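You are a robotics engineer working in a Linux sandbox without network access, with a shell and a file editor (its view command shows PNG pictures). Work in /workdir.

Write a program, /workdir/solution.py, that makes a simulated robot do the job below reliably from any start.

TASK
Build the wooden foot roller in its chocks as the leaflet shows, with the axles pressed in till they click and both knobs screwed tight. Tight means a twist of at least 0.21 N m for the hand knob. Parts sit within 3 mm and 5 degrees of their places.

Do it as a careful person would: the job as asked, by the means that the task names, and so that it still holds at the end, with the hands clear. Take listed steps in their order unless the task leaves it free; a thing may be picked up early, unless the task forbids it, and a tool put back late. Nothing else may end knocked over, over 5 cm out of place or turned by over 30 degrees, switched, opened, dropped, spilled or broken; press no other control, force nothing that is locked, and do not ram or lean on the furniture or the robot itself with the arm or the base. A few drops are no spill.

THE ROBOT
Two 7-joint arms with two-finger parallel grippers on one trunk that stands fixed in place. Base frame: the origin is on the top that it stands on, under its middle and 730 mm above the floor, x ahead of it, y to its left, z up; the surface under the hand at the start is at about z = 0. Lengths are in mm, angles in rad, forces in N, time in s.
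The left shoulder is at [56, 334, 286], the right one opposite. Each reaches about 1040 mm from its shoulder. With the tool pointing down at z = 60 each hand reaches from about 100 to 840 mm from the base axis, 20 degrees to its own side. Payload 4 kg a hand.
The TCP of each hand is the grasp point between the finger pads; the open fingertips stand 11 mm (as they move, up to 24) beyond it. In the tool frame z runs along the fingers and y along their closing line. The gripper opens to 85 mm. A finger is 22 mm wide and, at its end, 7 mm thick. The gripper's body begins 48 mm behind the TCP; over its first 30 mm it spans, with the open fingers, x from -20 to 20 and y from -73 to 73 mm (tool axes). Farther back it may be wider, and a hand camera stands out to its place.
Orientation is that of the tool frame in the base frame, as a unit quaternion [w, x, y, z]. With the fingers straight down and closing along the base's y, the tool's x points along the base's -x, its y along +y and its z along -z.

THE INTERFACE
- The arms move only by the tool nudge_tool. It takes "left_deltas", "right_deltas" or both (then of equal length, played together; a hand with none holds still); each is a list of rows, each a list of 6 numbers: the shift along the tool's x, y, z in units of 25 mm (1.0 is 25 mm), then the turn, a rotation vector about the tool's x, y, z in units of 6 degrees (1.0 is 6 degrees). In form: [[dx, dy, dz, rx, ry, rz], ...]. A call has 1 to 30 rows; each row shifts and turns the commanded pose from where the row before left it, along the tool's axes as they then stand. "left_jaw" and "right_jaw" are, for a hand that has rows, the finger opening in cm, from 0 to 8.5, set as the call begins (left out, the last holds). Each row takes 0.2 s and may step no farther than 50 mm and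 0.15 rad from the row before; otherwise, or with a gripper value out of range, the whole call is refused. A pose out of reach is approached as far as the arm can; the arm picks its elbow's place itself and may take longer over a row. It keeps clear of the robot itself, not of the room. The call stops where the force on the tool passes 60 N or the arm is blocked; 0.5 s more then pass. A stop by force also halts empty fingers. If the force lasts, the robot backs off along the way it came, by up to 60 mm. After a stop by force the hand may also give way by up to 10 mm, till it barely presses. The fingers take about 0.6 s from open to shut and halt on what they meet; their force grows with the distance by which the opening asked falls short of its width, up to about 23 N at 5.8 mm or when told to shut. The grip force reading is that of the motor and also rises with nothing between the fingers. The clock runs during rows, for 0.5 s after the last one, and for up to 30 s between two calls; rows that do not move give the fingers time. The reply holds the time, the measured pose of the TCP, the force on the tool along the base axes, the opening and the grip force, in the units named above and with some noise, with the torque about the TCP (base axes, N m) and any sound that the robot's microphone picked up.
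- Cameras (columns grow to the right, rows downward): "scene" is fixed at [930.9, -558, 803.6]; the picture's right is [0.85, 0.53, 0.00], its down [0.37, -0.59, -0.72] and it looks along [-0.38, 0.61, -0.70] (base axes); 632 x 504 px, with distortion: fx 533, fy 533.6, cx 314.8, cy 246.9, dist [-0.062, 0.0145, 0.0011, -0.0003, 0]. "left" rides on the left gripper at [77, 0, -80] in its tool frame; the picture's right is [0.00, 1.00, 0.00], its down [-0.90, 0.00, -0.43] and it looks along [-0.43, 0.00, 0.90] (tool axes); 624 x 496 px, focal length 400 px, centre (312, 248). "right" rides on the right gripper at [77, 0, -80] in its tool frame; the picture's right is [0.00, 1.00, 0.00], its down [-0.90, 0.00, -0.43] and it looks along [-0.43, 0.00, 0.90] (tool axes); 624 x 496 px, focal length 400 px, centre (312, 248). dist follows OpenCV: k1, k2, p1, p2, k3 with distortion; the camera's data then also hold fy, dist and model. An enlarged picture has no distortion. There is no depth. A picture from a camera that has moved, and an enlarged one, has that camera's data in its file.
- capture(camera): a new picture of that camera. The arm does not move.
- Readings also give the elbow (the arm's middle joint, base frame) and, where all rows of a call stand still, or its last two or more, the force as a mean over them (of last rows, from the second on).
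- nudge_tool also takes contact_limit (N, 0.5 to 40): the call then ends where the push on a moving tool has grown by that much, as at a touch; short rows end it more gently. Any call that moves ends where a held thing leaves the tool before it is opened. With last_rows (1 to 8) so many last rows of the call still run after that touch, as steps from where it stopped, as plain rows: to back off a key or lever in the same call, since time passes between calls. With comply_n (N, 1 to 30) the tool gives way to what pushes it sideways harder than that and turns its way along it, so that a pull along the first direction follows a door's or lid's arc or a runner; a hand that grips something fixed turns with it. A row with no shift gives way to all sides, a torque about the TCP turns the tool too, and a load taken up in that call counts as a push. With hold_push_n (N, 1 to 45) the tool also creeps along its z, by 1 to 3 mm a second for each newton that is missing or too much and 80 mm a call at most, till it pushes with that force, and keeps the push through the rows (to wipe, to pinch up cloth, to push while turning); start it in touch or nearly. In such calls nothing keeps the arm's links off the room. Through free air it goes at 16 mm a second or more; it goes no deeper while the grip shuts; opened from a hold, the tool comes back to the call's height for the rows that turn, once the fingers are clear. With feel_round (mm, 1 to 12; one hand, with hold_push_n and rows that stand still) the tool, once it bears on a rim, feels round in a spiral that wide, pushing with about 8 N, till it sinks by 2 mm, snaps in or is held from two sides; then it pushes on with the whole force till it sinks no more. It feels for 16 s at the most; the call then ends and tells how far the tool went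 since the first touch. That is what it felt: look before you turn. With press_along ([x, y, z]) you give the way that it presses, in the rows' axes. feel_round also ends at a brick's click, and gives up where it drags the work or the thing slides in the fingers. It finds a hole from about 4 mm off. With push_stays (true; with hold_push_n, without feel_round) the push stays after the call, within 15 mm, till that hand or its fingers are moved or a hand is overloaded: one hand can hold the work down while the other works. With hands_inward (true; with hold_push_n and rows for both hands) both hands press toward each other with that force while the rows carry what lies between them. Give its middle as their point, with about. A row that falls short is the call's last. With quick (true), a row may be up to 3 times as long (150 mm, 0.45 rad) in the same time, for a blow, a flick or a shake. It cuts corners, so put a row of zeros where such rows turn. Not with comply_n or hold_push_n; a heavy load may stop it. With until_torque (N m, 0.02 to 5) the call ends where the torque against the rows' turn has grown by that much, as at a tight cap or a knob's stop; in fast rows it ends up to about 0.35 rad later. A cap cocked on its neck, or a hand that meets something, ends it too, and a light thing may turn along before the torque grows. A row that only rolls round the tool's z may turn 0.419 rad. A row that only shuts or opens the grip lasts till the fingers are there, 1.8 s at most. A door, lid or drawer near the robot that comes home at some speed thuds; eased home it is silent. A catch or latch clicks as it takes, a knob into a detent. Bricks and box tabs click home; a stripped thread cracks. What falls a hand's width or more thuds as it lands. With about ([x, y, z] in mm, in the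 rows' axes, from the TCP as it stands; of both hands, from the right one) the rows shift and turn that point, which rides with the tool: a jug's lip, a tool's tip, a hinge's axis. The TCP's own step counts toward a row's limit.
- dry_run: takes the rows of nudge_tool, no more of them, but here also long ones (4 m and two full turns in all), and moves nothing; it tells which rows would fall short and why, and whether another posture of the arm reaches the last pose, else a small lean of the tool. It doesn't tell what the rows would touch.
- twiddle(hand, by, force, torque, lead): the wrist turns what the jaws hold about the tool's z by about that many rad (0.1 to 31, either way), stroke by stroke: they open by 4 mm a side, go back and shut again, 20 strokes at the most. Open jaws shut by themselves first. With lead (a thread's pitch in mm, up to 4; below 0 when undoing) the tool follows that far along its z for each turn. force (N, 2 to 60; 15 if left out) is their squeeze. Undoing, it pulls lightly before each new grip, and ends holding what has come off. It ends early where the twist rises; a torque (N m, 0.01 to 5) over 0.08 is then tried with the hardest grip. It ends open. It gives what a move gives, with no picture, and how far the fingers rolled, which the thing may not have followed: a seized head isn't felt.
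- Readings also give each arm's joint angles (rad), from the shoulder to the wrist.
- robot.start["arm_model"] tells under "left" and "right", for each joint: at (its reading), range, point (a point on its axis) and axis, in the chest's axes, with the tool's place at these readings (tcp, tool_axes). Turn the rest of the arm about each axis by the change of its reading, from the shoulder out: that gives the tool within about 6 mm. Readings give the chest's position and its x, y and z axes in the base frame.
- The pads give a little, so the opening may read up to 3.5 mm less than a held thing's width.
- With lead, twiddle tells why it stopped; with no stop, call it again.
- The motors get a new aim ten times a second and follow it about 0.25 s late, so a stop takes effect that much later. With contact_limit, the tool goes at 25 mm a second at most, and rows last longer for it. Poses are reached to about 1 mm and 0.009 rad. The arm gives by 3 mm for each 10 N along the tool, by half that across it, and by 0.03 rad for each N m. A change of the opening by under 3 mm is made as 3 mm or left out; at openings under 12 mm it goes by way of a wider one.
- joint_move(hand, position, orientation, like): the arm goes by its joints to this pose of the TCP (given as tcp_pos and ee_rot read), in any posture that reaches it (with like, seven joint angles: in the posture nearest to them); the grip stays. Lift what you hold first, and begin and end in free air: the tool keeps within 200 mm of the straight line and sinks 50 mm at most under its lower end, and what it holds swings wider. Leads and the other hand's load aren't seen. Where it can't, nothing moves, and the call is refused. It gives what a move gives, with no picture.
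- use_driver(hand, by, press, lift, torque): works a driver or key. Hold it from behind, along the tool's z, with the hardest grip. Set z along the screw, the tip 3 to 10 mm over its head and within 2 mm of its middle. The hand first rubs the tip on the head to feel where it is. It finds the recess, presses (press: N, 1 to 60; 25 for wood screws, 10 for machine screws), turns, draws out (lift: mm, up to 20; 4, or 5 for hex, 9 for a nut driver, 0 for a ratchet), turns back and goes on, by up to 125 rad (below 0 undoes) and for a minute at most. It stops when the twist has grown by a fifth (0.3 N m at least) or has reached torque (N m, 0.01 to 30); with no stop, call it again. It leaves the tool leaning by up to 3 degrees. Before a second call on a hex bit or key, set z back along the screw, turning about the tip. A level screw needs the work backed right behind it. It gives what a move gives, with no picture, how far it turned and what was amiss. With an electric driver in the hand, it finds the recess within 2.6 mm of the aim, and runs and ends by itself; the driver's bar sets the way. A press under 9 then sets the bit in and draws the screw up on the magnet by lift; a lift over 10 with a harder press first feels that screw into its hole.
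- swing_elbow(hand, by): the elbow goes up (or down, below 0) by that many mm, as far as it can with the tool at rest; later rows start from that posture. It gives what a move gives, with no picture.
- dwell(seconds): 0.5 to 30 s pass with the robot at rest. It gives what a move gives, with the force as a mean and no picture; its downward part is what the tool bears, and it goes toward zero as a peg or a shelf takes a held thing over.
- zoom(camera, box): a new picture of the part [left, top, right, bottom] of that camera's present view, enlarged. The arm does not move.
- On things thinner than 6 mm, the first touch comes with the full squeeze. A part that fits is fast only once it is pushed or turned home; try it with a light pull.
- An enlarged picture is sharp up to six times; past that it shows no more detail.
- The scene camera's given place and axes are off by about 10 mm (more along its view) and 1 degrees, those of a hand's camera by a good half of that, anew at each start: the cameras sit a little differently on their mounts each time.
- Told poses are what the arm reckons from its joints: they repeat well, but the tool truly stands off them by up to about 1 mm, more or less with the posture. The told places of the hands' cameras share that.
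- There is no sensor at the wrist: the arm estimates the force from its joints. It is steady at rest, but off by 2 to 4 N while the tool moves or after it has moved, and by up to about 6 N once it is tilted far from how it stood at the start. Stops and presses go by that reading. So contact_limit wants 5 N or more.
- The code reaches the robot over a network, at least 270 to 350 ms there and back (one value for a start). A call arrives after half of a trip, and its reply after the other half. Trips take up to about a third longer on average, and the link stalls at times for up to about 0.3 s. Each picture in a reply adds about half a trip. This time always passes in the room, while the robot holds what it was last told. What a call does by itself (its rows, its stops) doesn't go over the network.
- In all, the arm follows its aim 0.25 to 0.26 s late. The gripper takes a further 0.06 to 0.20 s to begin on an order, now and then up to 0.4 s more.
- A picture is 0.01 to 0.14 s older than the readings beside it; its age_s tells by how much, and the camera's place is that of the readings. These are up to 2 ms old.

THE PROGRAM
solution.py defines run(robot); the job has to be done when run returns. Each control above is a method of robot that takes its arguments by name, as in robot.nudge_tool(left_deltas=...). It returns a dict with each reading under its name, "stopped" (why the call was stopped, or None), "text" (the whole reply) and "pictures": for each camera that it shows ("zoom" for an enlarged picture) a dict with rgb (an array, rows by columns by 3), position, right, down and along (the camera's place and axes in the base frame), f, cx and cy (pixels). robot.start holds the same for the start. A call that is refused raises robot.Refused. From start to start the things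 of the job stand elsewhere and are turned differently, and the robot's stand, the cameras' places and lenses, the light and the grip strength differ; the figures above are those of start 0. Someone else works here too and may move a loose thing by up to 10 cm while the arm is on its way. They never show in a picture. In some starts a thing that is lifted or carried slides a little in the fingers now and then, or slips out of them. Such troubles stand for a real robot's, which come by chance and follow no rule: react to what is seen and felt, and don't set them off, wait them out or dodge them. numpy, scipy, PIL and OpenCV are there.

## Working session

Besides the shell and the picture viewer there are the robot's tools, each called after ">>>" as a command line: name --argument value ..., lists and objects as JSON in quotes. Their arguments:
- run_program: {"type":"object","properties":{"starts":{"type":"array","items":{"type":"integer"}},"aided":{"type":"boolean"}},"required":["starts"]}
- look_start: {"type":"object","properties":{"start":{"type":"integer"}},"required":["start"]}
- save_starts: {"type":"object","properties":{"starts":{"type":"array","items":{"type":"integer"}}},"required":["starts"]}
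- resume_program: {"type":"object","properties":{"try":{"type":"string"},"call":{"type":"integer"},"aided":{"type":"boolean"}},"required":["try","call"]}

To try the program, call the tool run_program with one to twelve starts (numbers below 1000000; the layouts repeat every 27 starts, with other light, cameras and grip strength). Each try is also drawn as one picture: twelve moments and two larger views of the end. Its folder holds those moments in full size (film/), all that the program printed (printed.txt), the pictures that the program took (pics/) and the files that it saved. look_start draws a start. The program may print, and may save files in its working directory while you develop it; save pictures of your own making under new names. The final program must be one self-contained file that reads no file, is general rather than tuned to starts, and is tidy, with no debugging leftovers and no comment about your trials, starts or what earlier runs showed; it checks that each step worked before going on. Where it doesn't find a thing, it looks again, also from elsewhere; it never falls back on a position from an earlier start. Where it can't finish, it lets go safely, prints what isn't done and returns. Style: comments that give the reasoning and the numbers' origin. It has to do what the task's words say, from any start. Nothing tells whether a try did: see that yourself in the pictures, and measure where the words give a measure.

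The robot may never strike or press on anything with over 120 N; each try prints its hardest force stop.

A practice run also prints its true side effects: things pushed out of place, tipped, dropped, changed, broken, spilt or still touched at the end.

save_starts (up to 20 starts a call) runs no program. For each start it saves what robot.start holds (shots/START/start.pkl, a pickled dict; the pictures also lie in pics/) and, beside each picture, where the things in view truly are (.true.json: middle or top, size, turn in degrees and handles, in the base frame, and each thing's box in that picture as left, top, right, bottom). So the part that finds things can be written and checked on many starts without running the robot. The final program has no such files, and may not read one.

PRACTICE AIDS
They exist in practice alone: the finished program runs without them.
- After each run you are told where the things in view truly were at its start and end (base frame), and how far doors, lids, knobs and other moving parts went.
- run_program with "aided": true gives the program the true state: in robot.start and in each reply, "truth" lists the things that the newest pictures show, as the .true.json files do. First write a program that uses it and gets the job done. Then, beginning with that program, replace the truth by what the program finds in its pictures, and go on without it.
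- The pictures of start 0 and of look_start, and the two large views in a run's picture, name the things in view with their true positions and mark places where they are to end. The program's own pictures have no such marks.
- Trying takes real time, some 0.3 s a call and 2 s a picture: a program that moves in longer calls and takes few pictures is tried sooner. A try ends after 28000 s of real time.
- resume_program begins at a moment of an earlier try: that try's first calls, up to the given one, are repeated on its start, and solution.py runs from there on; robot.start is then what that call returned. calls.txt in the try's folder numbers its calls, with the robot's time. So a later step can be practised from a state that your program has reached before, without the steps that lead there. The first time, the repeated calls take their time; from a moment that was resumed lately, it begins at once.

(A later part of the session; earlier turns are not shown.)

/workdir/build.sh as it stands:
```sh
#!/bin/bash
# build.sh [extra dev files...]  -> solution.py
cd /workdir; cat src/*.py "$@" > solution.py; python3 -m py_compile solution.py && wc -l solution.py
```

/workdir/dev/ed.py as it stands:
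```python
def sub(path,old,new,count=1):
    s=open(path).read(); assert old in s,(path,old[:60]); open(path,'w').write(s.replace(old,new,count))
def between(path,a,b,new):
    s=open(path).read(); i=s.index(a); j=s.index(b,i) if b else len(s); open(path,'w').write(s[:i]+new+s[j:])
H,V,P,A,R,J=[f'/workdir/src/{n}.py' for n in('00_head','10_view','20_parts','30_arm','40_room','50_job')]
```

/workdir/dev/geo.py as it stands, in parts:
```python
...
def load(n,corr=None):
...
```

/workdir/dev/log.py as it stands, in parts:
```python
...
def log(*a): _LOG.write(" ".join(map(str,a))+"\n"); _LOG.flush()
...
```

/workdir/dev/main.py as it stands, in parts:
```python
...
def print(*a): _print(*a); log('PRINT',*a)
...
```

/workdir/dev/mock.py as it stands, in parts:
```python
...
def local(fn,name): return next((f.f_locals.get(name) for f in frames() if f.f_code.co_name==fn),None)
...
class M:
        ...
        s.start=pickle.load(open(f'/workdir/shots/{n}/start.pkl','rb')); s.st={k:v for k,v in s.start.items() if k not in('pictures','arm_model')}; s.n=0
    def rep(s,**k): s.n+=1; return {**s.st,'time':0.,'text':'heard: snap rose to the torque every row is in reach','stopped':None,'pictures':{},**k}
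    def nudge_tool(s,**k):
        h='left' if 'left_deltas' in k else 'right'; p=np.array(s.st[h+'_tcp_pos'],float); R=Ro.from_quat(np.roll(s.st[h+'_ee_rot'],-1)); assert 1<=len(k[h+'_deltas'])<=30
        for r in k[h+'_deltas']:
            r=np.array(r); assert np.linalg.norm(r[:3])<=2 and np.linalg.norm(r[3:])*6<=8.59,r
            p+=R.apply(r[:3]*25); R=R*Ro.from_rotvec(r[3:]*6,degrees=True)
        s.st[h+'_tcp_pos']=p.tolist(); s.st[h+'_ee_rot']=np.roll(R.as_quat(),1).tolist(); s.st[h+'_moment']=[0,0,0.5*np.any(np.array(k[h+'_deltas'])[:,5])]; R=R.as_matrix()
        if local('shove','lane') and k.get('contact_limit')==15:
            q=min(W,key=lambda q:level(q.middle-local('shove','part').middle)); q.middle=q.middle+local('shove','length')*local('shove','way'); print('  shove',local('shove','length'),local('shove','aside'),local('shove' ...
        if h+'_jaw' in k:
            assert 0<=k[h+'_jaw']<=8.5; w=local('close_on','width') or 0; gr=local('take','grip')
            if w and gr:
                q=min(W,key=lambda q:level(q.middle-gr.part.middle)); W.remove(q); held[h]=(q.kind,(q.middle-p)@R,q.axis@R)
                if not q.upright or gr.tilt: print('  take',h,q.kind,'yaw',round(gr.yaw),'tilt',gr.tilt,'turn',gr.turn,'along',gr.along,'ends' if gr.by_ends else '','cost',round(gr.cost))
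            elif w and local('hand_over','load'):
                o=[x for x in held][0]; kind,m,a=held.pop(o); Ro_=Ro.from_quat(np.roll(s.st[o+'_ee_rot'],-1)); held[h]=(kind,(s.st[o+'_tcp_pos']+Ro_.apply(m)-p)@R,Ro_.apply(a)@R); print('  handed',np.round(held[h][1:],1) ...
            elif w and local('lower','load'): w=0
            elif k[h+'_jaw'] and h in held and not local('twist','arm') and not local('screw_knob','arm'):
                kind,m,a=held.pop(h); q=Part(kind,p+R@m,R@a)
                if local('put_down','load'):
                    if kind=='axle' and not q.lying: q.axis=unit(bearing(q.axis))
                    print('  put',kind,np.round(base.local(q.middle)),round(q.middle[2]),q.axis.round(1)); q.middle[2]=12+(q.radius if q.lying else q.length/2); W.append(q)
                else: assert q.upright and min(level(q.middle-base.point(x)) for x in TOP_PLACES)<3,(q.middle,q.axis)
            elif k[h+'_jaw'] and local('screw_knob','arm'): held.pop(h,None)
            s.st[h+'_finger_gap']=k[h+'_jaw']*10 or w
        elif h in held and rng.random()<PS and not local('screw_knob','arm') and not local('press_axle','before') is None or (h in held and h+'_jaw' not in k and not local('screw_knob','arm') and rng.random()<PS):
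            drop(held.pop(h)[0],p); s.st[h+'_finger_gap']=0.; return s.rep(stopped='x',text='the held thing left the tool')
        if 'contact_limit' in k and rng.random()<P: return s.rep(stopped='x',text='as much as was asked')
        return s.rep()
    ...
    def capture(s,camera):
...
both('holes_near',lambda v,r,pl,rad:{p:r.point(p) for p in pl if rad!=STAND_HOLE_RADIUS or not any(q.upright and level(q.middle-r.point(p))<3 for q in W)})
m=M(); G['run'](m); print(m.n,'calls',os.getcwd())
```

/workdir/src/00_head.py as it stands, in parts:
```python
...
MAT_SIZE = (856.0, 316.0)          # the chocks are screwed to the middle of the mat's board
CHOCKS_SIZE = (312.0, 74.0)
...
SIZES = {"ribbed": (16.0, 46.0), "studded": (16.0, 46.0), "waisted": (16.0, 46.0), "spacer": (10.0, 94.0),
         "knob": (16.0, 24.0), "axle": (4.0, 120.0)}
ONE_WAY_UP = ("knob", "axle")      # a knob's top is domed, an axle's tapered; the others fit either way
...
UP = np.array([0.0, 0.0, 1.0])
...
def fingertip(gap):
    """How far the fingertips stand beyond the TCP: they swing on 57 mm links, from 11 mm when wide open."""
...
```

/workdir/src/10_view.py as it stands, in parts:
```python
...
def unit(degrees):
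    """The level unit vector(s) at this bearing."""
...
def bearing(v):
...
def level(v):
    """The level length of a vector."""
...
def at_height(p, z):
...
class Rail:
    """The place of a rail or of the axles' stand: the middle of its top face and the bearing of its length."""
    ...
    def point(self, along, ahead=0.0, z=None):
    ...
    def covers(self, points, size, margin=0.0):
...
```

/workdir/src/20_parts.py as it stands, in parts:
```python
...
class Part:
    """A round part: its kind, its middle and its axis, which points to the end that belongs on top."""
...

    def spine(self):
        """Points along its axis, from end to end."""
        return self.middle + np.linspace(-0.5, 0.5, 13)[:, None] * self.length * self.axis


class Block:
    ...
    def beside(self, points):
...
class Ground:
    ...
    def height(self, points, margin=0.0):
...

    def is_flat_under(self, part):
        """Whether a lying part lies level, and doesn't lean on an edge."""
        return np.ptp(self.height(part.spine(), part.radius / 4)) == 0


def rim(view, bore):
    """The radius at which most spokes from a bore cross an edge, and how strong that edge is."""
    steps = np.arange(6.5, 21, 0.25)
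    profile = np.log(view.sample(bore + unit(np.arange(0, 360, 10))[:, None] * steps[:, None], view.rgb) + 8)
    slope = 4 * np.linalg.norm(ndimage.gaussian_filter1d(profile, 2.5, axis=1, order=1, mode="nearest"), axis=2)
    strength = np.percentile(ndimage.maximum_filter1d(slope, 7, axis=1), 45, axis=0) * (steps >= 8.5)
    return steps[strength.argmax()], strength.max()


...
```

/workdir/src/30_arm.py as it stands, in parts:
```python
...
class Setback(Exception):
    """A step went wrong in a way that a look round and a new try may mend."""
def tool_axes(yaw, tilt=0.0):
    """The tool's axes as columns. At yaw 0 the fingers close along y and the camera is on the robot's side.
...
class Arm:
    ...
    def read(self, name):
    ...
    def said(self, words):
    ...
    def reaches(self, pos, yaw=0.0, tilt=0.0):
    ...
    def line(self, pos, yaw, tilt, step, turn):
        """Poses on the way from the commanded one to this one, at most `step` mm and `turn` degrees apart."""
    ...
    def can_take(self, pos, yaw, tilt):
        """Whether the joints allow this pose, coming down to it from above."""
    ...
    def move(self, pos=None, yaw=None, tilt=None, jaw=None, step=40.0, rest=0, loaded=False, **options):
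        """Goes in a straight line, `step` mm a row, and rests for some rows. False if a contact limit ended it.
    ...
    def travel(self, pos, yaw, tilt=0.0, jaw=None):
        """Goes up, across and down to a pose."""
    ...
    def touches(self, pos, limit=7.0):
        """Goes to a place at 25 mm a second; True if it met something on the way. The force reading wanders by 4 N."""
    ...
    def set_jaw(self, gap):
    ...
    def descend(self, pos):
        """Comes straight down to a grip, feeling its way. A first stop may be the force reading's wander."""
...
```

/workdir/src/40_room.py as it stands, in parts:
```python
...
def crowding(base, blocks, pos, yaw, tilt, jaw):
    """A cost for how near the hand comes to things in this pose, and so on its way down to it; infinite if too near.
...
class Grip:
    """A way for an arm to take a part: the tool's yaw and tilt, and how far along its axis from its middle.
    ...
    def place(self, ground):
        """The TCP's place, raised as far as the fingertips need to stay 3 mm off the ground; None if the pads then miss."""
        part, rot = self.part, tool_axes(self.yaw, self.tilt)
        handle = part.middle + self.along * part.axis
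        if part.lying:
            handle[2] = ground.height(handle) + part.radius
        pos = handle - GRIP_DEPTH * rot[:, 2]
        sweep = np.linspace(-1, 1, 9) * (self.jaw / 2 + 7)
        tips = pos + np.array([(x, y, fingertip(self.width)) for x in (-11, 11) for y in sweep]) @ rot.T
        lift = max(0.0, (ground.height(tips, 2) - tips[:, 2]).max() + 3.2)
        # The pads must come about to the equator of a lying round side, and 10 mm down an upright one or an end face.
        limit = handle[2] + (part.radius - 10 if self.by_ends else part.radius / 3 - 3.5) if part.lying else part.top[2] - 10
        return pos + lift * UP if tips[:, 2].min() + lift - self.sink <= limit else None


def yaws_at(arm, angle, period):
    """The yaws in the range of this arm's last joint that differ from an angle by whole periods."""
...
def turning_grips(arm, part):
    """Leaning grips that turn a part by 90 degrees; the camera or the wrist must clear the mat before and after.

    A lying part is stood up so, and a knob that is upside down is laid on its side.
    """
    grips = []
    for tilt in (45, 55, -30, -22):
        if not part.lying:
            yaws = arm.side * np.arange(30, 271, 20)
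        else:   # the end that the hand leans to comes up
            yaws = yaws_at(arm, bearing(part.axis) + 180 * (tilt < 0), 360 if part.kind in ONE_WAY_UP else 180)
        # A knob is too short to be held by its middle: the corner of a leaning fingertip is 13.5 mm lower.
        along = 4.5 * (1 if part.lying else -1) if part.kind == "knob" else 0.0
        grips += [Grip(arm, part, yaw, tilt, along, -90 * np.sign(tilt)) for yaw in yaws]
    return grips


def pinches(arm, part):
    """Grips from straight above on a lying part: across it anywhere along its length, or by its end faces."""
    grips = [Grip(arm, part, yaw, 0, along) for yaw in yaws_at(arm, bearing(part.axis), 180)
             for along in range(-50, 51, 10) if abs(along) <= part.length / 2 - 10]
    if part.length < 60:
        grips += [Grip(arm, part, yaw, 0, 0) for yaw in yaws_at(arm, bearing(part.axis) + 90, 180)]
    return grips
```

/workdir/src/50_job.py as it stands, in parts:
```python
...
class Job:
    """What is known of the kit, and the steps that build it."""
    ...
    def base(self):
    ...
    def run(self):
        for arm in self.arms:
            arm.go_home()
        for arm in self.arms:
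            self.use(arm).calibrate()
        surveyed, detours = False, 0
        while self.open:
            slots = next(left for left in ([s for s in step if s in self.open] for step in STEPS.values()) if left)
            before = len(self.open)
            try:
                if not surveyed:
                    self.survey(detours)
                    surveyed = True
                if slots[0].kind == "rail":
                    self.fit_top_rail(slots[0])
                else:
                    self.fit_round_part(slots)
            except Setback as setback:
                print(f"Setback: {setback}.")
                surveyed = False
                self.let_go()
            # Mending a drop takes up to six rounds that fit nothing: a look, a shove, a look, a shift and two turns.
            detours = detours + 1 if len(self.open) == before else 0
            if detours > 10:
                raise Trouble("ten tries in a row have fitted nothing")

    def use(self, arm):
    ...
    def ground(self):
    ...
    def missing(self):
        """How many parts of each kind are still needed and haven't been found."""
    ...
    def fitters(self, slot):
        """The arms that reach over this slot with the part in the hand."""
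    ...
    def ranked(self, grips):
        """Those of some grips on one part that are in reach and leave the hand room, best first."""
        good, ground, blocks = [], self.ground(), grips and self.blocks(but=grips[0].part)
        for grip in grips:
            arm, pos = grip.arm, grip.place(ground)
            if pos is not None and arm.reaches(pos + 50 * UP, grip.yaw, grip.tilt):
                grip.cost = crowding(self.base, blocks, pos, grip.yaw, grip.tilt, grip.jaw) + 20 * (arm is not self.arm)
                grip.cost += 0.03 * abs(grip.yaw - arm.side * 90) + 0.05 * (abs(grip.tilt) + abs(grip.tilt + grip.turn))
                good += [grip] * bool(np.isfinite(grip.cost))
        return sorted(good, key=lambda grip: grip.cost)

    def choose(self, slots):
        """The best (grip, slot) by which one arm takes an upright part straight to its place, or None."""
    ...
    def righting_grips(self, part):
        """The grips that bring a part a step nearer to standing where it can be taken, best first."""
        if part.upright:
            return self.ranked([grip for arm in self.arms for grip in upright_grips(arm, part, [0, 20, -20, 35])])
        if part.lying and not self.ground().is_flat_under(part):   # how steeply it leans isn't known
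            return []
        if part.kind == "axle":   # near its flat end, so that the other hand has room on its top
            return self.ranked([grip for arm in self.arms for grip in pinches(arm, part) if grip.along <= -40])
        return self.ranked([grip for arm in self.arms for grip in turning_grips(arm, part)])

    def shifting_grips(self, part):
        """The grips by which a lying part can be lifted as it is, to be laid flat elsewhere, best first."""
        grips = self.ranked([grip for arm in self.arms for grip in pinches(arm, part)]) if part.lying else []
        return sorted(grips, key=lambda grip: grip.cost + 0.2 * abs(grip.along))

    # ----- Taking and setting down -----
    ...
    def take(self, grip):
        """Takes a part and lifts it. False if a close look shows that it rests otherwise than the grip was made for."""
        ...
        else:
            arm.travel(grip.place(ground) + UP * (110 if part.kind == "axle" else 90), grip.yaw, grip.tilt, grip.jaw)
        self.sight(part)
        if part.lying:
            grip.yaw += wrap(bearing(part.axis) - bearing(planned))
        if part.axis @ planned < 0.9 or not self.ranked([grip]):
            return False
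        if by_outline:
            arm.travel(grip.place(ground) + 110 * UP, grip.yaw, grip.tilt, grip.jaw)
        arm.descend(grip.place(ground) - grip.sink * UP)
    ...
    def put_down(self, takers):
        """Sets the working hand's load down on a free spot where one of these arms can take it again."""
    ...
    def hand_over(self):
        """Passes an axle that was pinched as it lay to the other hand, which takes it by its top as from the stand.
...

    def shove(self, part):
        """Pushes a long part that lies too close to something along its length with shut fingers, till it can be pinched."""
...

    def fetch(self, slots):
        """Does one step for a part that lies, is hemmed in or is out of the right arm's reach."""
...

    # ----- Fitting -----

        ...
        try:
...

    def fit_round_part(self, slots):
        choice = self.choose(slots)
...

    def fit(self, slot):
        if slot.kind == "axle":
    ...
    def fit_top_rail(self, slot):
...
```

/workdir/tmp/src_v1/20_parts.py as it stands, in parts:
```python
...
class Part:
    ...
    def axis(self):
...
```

```bash
cd /workdir && PYTHONPATH=dev python3 - <<'E'
from ed import *
between(J,'    def fetch(self','    # ----- Fitting','''    def fetch(self, parts):
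        """Does one step towards standing one of these parts where it can be taken well. False if there is no room."""
        for ways in (self.righting_grips, self.shifting_grips):
            grips = [grip for part in parts for grip in ways(part)[:20]]
            for grip in sorted(grips, key=lambda grip: grip.cost + 0.2 * level(grip.part.middle - grip.arm.shoulder)):
                if self.use(grip.arm).can_take(grip.place(self.ground()), grip.yaw, grip.tilt):
                    slot = next(slot for slot in self.open if slot.kind == grip.part.kind)
                    if not self.take(grip):
                        return True
                    if slot.kind == "axle" and grip.part.lying and ways == self.righting_grips:
                        self.hand_over()
                        self.fit(slot)
                    else:
                        self.put_down(self.fitters(slot))
                    return True
        for part in parts:
            if part.lying:
                self.shove(part)
        return False

''')
between(J,'    def fit_round_part','    def fit(self','''    def advance(self, slots):
        """Fits a part in one of these slots, or does what has to come first."""
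        needed = [part for part in self.parts if any(slot.kind == part.kind for slot in self.open)]
        # What has fallen on the rail or against the chocks would be hemmed in by the next parts.
        if self.fetch([part for part in needed if self.base.covers(part.middle, CHOCKS_SIZE, 18)]):
            return
        if slots[0].kind == "rail":
            return self.fit_top_rail(slots[0])
        choice, parts = self.choose(slots), [part for part in needed if any(slot.kind == part.kind for slot in slots)]
        if choice is not None:
            if self.take(choice[0]):
                self.fit(choice[1])
        elif not parts:
            raise Setback("parts are missing: " + ", ".join(f"{count} {kind}" for kind, count in self.missing().items()))
        elif not self.fetch(parts):
            raise Setback(f"there is no room to take the {parts[0].kind} part")

''')
sub(J,'''                if slots[0].kind == "rail":
                    self.fit_top_rail(slots[0])
                else:
                    self.fit_round_part(slots)
''','''                self.advance(slots)
''')
sub('dev/mock.py',"q=Part(kind,p+R@m,R@a)\n","q=Part(kind,p+R@m,R@a)\n                if kind not in ONE_WAY_UP and q.axis[2]<-.5: q.axis=-q.axis\n")
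E
./build.sh && for s in 1 2 3 4 5 6 7 8 9 10 11 12; do python3 dev/mock.py $((s*2)) $s 0.02 0.025 > tmp/m$s.txt 2>&1; echo $s $(grep -c DROP tmp/m$s.txt) $(tail -2 tmp/m$s.txt | head -1 | cut -c1-150); done
```

```text
1601 solution.py
1 5 Not finished, as ten tries in a row have fitted nothing. Not done: upper rollers, spacers, top rail, knobs.
2 1 Not finished, as ten tries in a row have fitted nothing. Not done: axles, lower rollers, upper rollers, spacers, top rail, knobs.
3 2 The foot roller is built.
4 1 The foot roller is built.
5 2 Not finished, as ten tries in a row have fitted nothing. Not done: axles, lower rollers, upper rollers, spacers, top rail, knobs.
6 2 The foot roller is built.
7 5 The foot roller is built.
8 2 Not finished, as ten tries in a row have fitted nothing. Not done: upper rollers, spacers, top rail, knobs.
9 6 The foot roller is built.
10 2 Not finished, as ten tries in a row have fitted nothing. Not done: upper rollers, spacers, top rail, knobs.
11 4 ^^^^^^^^^^^^^^^^^^^^^^^^^^^^^^^^^^^^^^^^^^^^^^^^^^^^^^^^^^^^^^^^^^^^^^
12 5 Not finished, as ten tries in a row have fitted nothing. Not done: upper rollers, spacers, top rail, knobs.
```

```bash
cd /workdir && for s in 1 2 5 8 10 12; do echo == $s; uniq tmp/m$s.txt | tail -7 | head -5| cut -c1-120; done; tail -4 tmp/m11.txt | cut -c1-200
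```

```text
== 1
  take right studded yaw -102 tilt 0 turn 0 along 0 ends cost 7
  put studded [-228.   92.] 18 [-0.2  1.  -0. ]
  take right studded yaw -80 tilt 45 turn -90 along 0.0  cost 5
  put studded [-303.   92.] 25 [-0.  0.  1.]
Setback: there is no room to take the ribbed part.
== 2
  DROP axle [141.   3.] 32 [-0.9 -0.5  0. ]
Setback: the fingers shut to 0 mm where 8 were expected.
Setback: there is no room to take the axle part.
Not finished, as ten tries in a row have fitted nothing. Not done: axles, lower rollers, upper rollers, spacers, top rai
796 calls /tmp/tmpp8747sic
== 5
  put axle [-228.   92.] 6 [ 0.  1. -0.]
  take right axle yaw -90 tilt 0 turn 0 along -50  cost 0
  DROP axle [ 58. -60.] 16 [0. 1. 0.]
Setback: a part slipped out of the right hand.
Setback: there is no room to take the axle part.
== 8
  take right axle yaw -90 tilt 0 turn 0 along -40  cost 0
  handed [[-0.0, 0.0, 15.0], [0.0, 0.0, -1.0]]
  DROP studded [52. 40.] 28 [-0.4 -0.9  0. ]
Setback: the fingers shut to 0 mm where 32 were expected.
Setback: there is no room to take the studded part.
== 10
  DROP ribbed [-321.   12.] 35 [0. 0. 1.]
Setback: a part slipped out of the right hand.
  take right waisted yaw 1 tilt -30 turn 90 along 0.0  cost 19
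  put waisted [-228.   92.] 25 [-0.  0.  1.]
Setback: there is no room to take the studded part.
== 12
  take right studded yaw -89 tilt 0 turn 0 along 0 ends cost 0
  put studded [-328.   92.] 18 [-0.2  1.  -0. ]
  take right studded yaw -80 tilt 45 turn -90 along 0.0  cost 5
  put studded [-328.   92.] 25 [0. 0. 1.]
Setback: parts are missing: 1 studded.
  File "/workdir/dev/mock.py", line 54, in nudge_tool
    else: assert q.upright and min(level(q.middle-base.point(x)) for x in TOP_PLACES)<3,(q.middle,q.axis)
                 ^^^^^^^^^^^^^^^^^^^^^^^^^^^^^^^^^^^^^^^^^^^^^^^^^^^^^^^^^^^^^^^^^^^^^^
AssertionError: (array([498.09600839, 236.27824347,  -2.83494167]), array([-9.26173808e-01,  3.77096908e-01, -6.17097821e-17]))
```

```bash
cd /workdir && PYTHONPATH=dev python3 - <<'E'
from ed import *
between(P,'    def is_flat_under','def rim(','''    def is_flat_under(self, part):
        """Whether a lying part lies level, and doesn't lean on an edge."""
        return np.ptp(self.height(part.spine(), part.radius / 4)) == 0

    def underside(self, part, along):
        """The height of a lying part's underside at a place along it: it bridges the pair of points that bear it highest."""
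        heights, places = self.height(part.spine()), np.linspace(-0.5, 0.5, 13) * part.length
        slopes = [((heights[j] - heights[i]) / (places[j] - places[i]), i) for i in range(6) for j in range(7, 13)]
        slope, i = max(slopes, key=lambda line: heights[line[1]] - line[0] * places[line[1]])
        return max(heights[i] + slope * (along - places[i]), self.height(part.middle + along * part.axis))


''')
sub(R,'ground.height(handle) + part.radius','ground.underside(part, self.along) + part.radius')
between(R,'def pinches','','''def pinches(arm, part, tilts):
    """Grips from above on a lying part: across it anywhere along its length, or by its end faces."""
    holds = [(0, along) for along in range(-50, 51, 10) if abs(along) <= part.length / 2 - 10] + [(90, 0)] * (part.length < 60)
    return [Grip(arm, part, yaw, tilt, along) for angle, along in holds for tilt in tilts
            for yaw in yaws_at(arm, bearing(part.axis) + angle, 180)]
''')
sub(J,'pinches(arm, part) if grip.along','pinches(arm, part, [0]) if grip.along')
sub(J,'''        grips = self.ranked([grip for arm in self.arms for grip in pinches(arm, part)]) if part.lying else []
        return sorted(grips, key=lambda grip: grip.cost + 0.2 * abs(grip.along))
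''','''        tilts = (0, 20, -20) if part.kind == "axle" else (0, 20, -20, 40, -35)
        return self.ranked([grip for arm in self.arms for grip in pinches(arm, part, tilts)]) if part.lying else []
''')
sub(J,'0.05 * (abs(grip.tilt) + abs(grip.tilt + grip.turn))','0.1 * (abs(grip.tilt) + abs(grip.tilt + grip.turn))')
sub(J,'[0, 20, -20, 35]','[0, 20, -20, 35, -35]')
sub(J,'''            raise Setback(f"there is no room to take the {parts[0].kind} part")''','''            raise Setback(f"there is no room to take the {parts[0].kind} part")''')
s=open('dev/mock.py').read()
s=s.replace("m=M(); G['run'](m);","""_f=Job.fetch; said=set()
def f2(self,parts):
    r=_f(self,parts)
    for p in parts:
        t=f"  STUCK {p.kind} {np.round(base.local(p.middle))} {p.axis.round(1)} near {[(q.kind,np.round(base.local(q.middle)).tolist()) for q in self.parts if q is not p and level(q.middle-p.middle)<130]} open {len(self.open)}"
        if not r and t not in said: said.add(t); print(t)
    return r
Job.fetch=f2
m=M(); G['run'](m);""")
open('dev/mock.py','w').write(s)
E
cat > tmp/mm.sh <<'E'
# mm.sh first last
one(){ s=$1; OMP_NUM_THREADS=1 python3 dev/mock.py $(( (s*2)%24 )) $s 0.02 0.025 > tmp/m$s.txt 2>&1; if ! grep -q "is built" tmp/m$s.txt; then echo $s $(grep -c DROP tmp/m$s.txt) $(grep -E "STUCK|Error|free spot|missing" tmp/m$s.txt | uniq | tail -1 | cut -c1-250); fi; }
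export -f one; seq $1 $2 | xargs -P2 -I{} bash -c 'one {}'; for s in $(seq $1 $2); do grep -c DROP tmp/m$s.txt; done | paste -sd+ | bc
E
./build.sh && time bash tmp/mm.sh 1 24
```

```text
1606 solution.py
5 2 STUCK axle [ 58. -60.] [0. 1. 0.] near [] open 16
10 2 STUCK studded [58. 52.] [0.3 1. 0. ] near [('spacer', [120.0, 100.0])] open 6
11 4 AssertionError: (array([498.09600839, 236.27824347, -2.83494167]), array([-9.26173808e-01, 3.77096908e-01, -6.17097821e-17]))
17 4 STUCK axle [-113. 22.] [0.7 0.7 0. ] near [('studded', [-45.0, 71.0]), ('spacer', [-120.0, 100.0])] open 17tmp/mm.sh: line 3: bc: command not found

real	2m52.552s
user	5m6.061s
sys	0m9.330s
```

```bash
cd /workdir && grep -v "^  File\|^    " tmp/m11.txt | tail -9 | cut -c1-150; grep "File" tmp/m11.txt | tail -7 | sed 's/.*line//'
```

```text
Setback: there is no free spot for the knob part.
Setback: there is no free spot for the knob part.
Traceback (most recent call last):
sol.Setback: there is no free spot for the knob part

During handling of the above exception, another exception occurred:

Traceback (most recent call last):
AssertionError: (array([498.09600839, 236.27824347,  -2.83494167]), array([-9.26173808e-01,  3.77096908e-01, -6.17097821e-17]))
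 1150, in run
 1176, in let_go
 982, in release
 965, in set_jaw
 899, in move
 840, in call
 54, in nudge_tool
```

```bash
cd /workdir && grep -v "^  File\|^    " tmp/m11.txt | tail -16 | head -7| cut -c1-150
```

```text
Setback: a part slipped out of the left hand.
  take left knob yaw 18 tilt 45 turn -90 along 4.5  cost 11
  put knob [297. -83.] 14 [0. 0. 1.]
  DROP knob [318. -31.] 28 [-0.9  0.4  0. ]
Setback: a part slipped out of the right hand.
  take right knob yaw -22 tilt -22 turn 90 along 4.5  cost 24
Setback: there is no free spot for the knob part.
```

```bash
cd /workdir && PYTHONPATH=dev python3 - <<'E'
from ed import *
sub(R,'(45, 55, -30, -22)','(45, 55, -30)')
sub(J,'''        elif not self.fetch(parts):
            raise Setback(f"there is no room to take the {parts[0].kind} part")
''','''        elif not self.fetch(parts):   # its nearest neighbour may be what is in the way
            others = sorted((part for part in needed if part not in parts), key=lambda part: level(part.middle - parts[0].middle))
            if not self.fetch([part for part in others[:1] if level(part.middle - parts[0].middle) < 150]):
                raise Setback(f"there is no room to take the {parts[0].kind} part")
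''')
E
cat > dev/inject.py <<'E'

# ---- development only: drops on purpose. PLAN: kind -> list of (nth carry of that kind, phase)
_PLAN=__PLAN__
_lower=Job.lower; _cnt=collections.Counter(); _rng=[None]
def _state(j,tag):
    j.robot.capture(camera='scene'); T=j.robot.truth or []
    log('STATE',tag,[(t['name'][:6],np.round(j.base.local(t['centre'])).astype(int).tolist(),round(t['centre'][2]),t['tilt']) for t in T if t['tilt']>5 or (t['name']=='axle' and 0)])
def _l2(self,place,rim,bottom):
    arm=self.arm; k=arm.load.kind; k='roller' if k in('ribbed','studded','waisted') else k; _cnt[k]+=1
    if _rng[0] is None: _rng[0]=np.random.default_rng(int(abs(self.robot.start['right_tcp_pos'][1])*10))
    rng=_rng[0]
    if _cnt[k] not in _PLAN.get(k,()): return _lower(self,place,rim,bottom)
    f=rng.uniform(-.1,1.2); travel=arm.travel
    def t2(pos,yaw,*a,**kw):
        del arm.travel
        if f>=1:
            travel(pos,yaw); arm.move(jaw=arm.gap+14,rest=3,loaded=True)
        else:
            to=at_height(pos,arm.aim[2]); p=arm.aim+max(f,0)*(to-arm.aim); arm.move(p,arm.yaw+max(f,0)*(yaw-arm.yaw)); d=level(to-p)
            arm.move(p+min(60,d)*(to-p)/d*(f>0),jaw=arm.gap+14,step=40,rest=3,loaded=True)
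        arm.load=None; arm.set_jaw(0); _state(self,f'INJECT {k} f={f:.2f}'); raise Setback('injected '+k)
    arm.travel=t2
    return _lower(self,place,rim,bottom)
Job.lower=_l2
E
cat > dev/mk.sh <<'E'
# mk.sh "PLAN dict" -> dev build with injected drops
cd /workdir; sed "s/__PLAN__/$1/" dev/inject.py > tmp/inj.py; ./build.sh dev/log.py dev/main.py tmp/inj.py
E
sed -i "s/^_wrap('twist'.*/&\n_wrap('put_down',lambda s,r,*a:_pp(s.parts[-1]))/" dev/main.py
sed -i "s/    def rep(s,\*\*k): s.n+=1; return {/    def rep(s,**k): s.n+=1; return {'truth':T,/" dev/mock.py
sed -i "s/                else: assert q.upright/                elif local('t2','yaw') is not None: drop(kind,p)\n                else: assert q.upright/" dev/mock.py
bash dev/mk.sh "{'axle':[2,4,6],'roller':[2,6,10],'spacer':[1],'knob':[1,3]}" && python3 dev/mock.py 1 3 | tail -32 | cut -c1-110
```

```text
1695 solution.py
  DROP studded [-158.  132.] 28 [-0.8 -0.6  0. ]
Setback: injected roller.
  DROP ribbed [ 20. -64.] 28 [0. 1. 0.]
Setback: the fingers shut to 0 mm where 32 were expected.
  take right studded yaw -54 tilt 0 turn 0 along 0 ends cost 1
  put studded [-228.   92.] 18 [-0.2  1.  -0. ]
  take right studded yaw -80 tilt 45 turn -90 along 0.0  cost 9
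  put studded [-303.   92.] 25 [0. 0. 1.]
  take right ribbed yaw -2 tilt -20 turn 0 along 0 ends cost 45
  put ribbed [ 247. -108.] 18 [-0.2 -1.  -0. ]
  take left ribbed yaw 80 tilt 45 turn -90 along 0.0  cost 12
  put ribbed [247. -58.] 25 [0. 0. 1.]
  DROP spacer [163.  -1.] 59 [0. 0. 1.]
Setback: the fingers shut to 0 mm where 20 were expected.
  put spacer [247.  -8.] 49 [-0.  0.  1.]
  DROP knob [66. 42.] 28 [-0.5 -0.9  0. ]
Setback: the fingers shut to 0 mm where 32 were expected.
  STUCK knob [66. 42.] [0. 0. 1.] near [] open 2
  STUCK knob [66. 42.] [0. 0. 1.] near [] open 1
Setback: there is no room to take the knob part.
Setback: there is no room to take the knob part.
Setback: there is no room to take the knob part.
Setback: there is no room to take the knob part.
Setback: there is no room to take the knob part.
Setback: there is no room to take the knob part.
Setback: there is no room to take the knob part.
Setback: there is no room to take the knob part.
Setback: there is no room to take the knob part.
Setback: there is no room to take the knob part.
Setback: there is no room to take the knob part.
Not finished, as ten tries in a row have fitted nothing. Not done: knobs.
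1399 calls /tmp/tmpk7vn2k_8
```

```bash
cd /workdir && PYTHONPATH=dev python3 - <<'E'
from ed import *
sub(J,'[0, 20, -20, 35, -35]','[0, 15, -15, 27, -27, 38]')
sub(J,'(0, 20, -20, 40, -35)','(0, 15, -15, 27, -27, 38)')
between(J,'    def shove(self','    def fetch(self','''    def lanes(self, part):
        """The pushes, as (length, direction), after which a hemmed-in part could be taken, shortest first.

        A long part slides along itself; a short one is pushed along the base rail, which is what hems it in.
        """
        ground, lanes = self.ground(), []
        line = part.axis if part.lying and part.length > 60 else unit(self.base.angle)
        walls = [block for block in self.blocks(but=part) if block.top > ground.height(part.middle)]
        stood = part.middle
        for way in (line, -line):
            for length in range(30, 241, 30):
                part.middle = stood + length * way
                if not self.base.covers(part.middle, MAT_SIZE) or min(wall.beside(part.middle + extent(part, way)) for wall in walls) < 1:
                    break
                if self.shifting_grips(part) or self.righting_grips(part):
                    lanes.append((length + 15, way))
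                    break
        part.middle = stood
        return sorted(lanes, key=lambda lane: lane[0])

    def shove(self, part):
        """Pushes a part clear with the shut fingers, if there is room for that; a new look round must follow."""
        blocks, floor = self.blocks(but=part), self.ground().height(part.middle)
        for (length, way), aside, tilt, arm in itertools.product(self.lanes(part), (0, 10, -10), (0, -12, -24), self.arms):
            for yaw in yaws_at(arm, bearing(way) + 90, 180):
                rot = tool_axes(yaw, tilt)
                tip = part.middle - extent(part, way) - 18 * way + aside * np.cross(UP, way)
                start = at_height(tip, floor + 3.5 + 11 * abs(rot[2, 0])) - fingertip(0) * rot[:, 2]
                lane = [start + distance * way for distance in np.linspace(0, length + 10, 8)]
                if all(arm.reaches(p + 50 * UP, yaw, tilt) and np.isfinite(crowding(self.base, blocks, p, yaw, tilt, 0)) for p in lane):
                    self.use(arm).travel(start + 140 * UP, yaw, tilt, 0)
                    arm.descend(start - 2.5 * UP)
                    arm.touches(lane[-1] - 2.5 * UP, 15)
                    raise Setback(f"the {part.kind} part had to be pushed clear")

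''')
s=open(J).read()
s=s.replace('extent(part, way)','part.extent(way) * way').replace('''            if part.lying:
                self.shove(part)''','''            if part.lying or part.kind != "axle":
                self.shove(part)''')
open(J,'w').write(s)
sub(P,'    def spine(self):','''    def extent(self, way):
        """How far it reaches from its middle in this direction."""
        return abs(self.axis @ way) * self.length / 2 + np.linalg.norm(np.cross(self.axis, way)) * self.radius

    def spine(self):''')
sub(J,'arm.travel(grip.place(ground) + 110 * UP, grip.yaw, grip.tilt, grip.jaw)','arm.travel(grip.place(ground) + 140 * UP, grip.yaw, grip.tilt, grip.jaw)')
E
./build.sh && bash tmp/mm.sh 1 30 2>&1 | grep -v bc:; bash dev/mk.sh "{'axle':[2,4,6],'roller':[2,6,10],'spacer':[1],'knob':[1,3]}" && python3 dev/mock.py 1 3 | tail -6 | cut -c1-110
```

```text
1621 solution.py
5 2 STUCK axle [ 58. -60.] [0. 1. 0.] near [] open 16
17 4 STUCK axle [ 41. -41.] [0. 1. 0.] near [] open 16
27 5 STUCK axle [ 40. -41.] [0. 1. 0.] near [] open 16
1708 solution.py
Setback: there is no room to take the knob part.
Setback: there is no room to take the knob part.
Setback: there is no room to take the knob part.
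Setback: there is no room to take the knob part.
Not finished, as ten tries in a row have fitted nothing. Not done: knobs.
1399 calls /tmp/tmp9etm30du
```

```bash
cd /workdir && cat > tmp/room.py <<'E'
# map of where a dropped part can be got at, with the assembly in a given state
import sys; sys.path.insert(0,'dev')
from off import *
class Rb: start=pickle.load(open('shots/1/start.pkl','rb'))
def job(nopen,x=533,y=-25):
    j=Job(Rb); b=Rail([x,y,28],90)
    for a in j.arms: a.rail=b
    j.open=j.open[20-nopen:]; j.top=Rail(b.point(0,-110,28),90) if nopen>2 else Rail(b.point(0,0,138),90); j.stand=Rail(b.point(-300,-95,36),90); return j
class Go(Exception): pass
def verdict(j,p):
    j.parts=[p]; g=j.ground()
    if j.righting_grips(p): return 'R'
    if j.shifting_grips(p): return 's'
    def use(a): raise Go
    j.use=use
    try: j.shove(p)
    except Go: return 'p'
    return '-'
if __name__=='__main__':
  for kind,nopen,angs in(('knob',2,[None,0,45,90]),('ribbed',6,[None,0,45,90]),('axle',17,[0,30,60,90])):
    j=job(nopen); r,L=SIZES[kind]; print(kind,'rows: angle; groups: along -130,-60,0,66,130; ahead -70,-55,-42,42,55,70,85')
    for an in angs:
        o=''
        for al in(-130,-60,0,66,130):
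            for ah in(-70,-55,-42,42,55,70,85):
                p=Part(kind,j.base.point(al,ah,12+L/2),UP) if an is None else Part(kind,j.base.point(al,ah,12+r),unit(float(an)))
                o+=verdict(j,p)
            o+=' '
        print(o,an)
E
python3 tmp/room.py
```

```text
knob rows: angle; groups: along -130,-60,0,66,130; ahead -70,-55,-42,42,55,70,85
RpppRRR RpppRRR Rpp-RRR Rpp-RRR RpppRRR  None
ssssRss sssssss sss-sss sss-sss sssssss  0
sppppss sppppss spp-pRR spp-pRR spppRRR  45
ssppsss ssppsss ssp-sss ssp-sss RsppsRR  90
ribbed rows: angle; groups: along -130,-60,0,66,130; ahead -70,-55,-42,42,55,70,85
RRRRRRR RRRRRRR RRRRRRR RRRRRRR RRRRRRR  None
sssssss sssssss sssssss sssssss sssssss  0
sssssRs ssppsss spsssRR sspssRR sssssRR  45
sssssRR ssssssR ssssssR ssssssR sssssRR  90
axle rows: angle; groups: along -130,-60,0,66,130; ahead -70,-55,-42,42,55,70,85
sssssss sssssss sssssss sssssss sssssss  0
sssssss sssssss sssssss sssssss sssssss  30
RsssssR ss-ssss ss-sssR ssssssR s-sssss  60
RRRRRRR pppppRR pppppRR pppppRR sssssRR  90
```

```bash
cd /workdir && ls && wc -l src/* && cat build.sh && cat dev/mk.sh
```

```text
__pycache__
build.sh
dev
pics
runs
shots
solution.py
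src
start0
tmp
tools_m.py
   92 src/00_head.py
  272 src/10_view.py
  400 src/20_parts.py
  249 src/30_arm.py
  101 src/40_room.py
  507 src/50_job.py
 1621 total
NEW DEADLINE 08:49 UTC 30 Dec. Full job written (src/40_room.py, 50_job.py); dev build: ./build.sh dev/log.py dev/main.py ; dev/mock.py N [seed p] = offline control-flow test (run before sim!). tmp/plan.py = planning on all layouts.
Run 014 (aided logs): 27 ok, 33 ok, 36 axle slipped out and lay on the top rail (451,7,32) -> lying axle recovery needed
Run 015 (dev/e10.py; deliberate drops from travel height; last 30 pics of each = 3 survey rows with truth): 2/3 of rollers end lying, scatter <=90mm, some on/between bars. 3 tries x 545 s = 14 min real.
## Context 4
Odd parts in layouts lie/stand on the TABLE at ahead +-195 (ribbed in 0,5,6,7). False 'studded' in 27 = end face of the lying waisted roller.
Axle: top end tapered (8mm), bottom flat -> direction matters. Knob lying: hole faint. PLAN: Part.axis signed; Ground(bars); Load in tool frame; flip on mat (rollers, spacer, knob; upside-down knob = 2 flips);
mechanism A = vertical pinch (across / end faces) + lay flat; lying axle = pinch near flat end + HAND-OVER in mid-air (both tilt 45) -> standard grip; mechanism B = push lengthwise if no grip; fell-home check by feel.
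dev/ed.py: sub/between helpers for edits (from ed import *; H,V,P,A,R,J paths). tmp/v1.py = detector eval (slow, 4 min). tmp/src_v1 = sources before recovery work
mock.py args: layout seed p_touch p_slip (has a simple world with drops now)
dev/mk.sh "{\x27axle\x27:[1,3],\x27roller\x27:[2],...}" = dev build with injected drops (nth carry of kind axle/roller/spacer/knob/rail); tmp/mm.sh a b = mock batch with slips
#!/bin/bash
# build.sh [extra dev files...]  -> solution.py
cd /workdir; cat src/*.py "$@" > solution.py; python3 -m py_compile solution.py && wc -l solution.py
# mk.sh "PLAN dict" -> dev build with injected drops
cd /workdir; sed "s/__PLAN__/$1/" dev/inject.py > tmp/inj.py; ./build.sh dev/log.py dev/main.py tmp/inj.py
```

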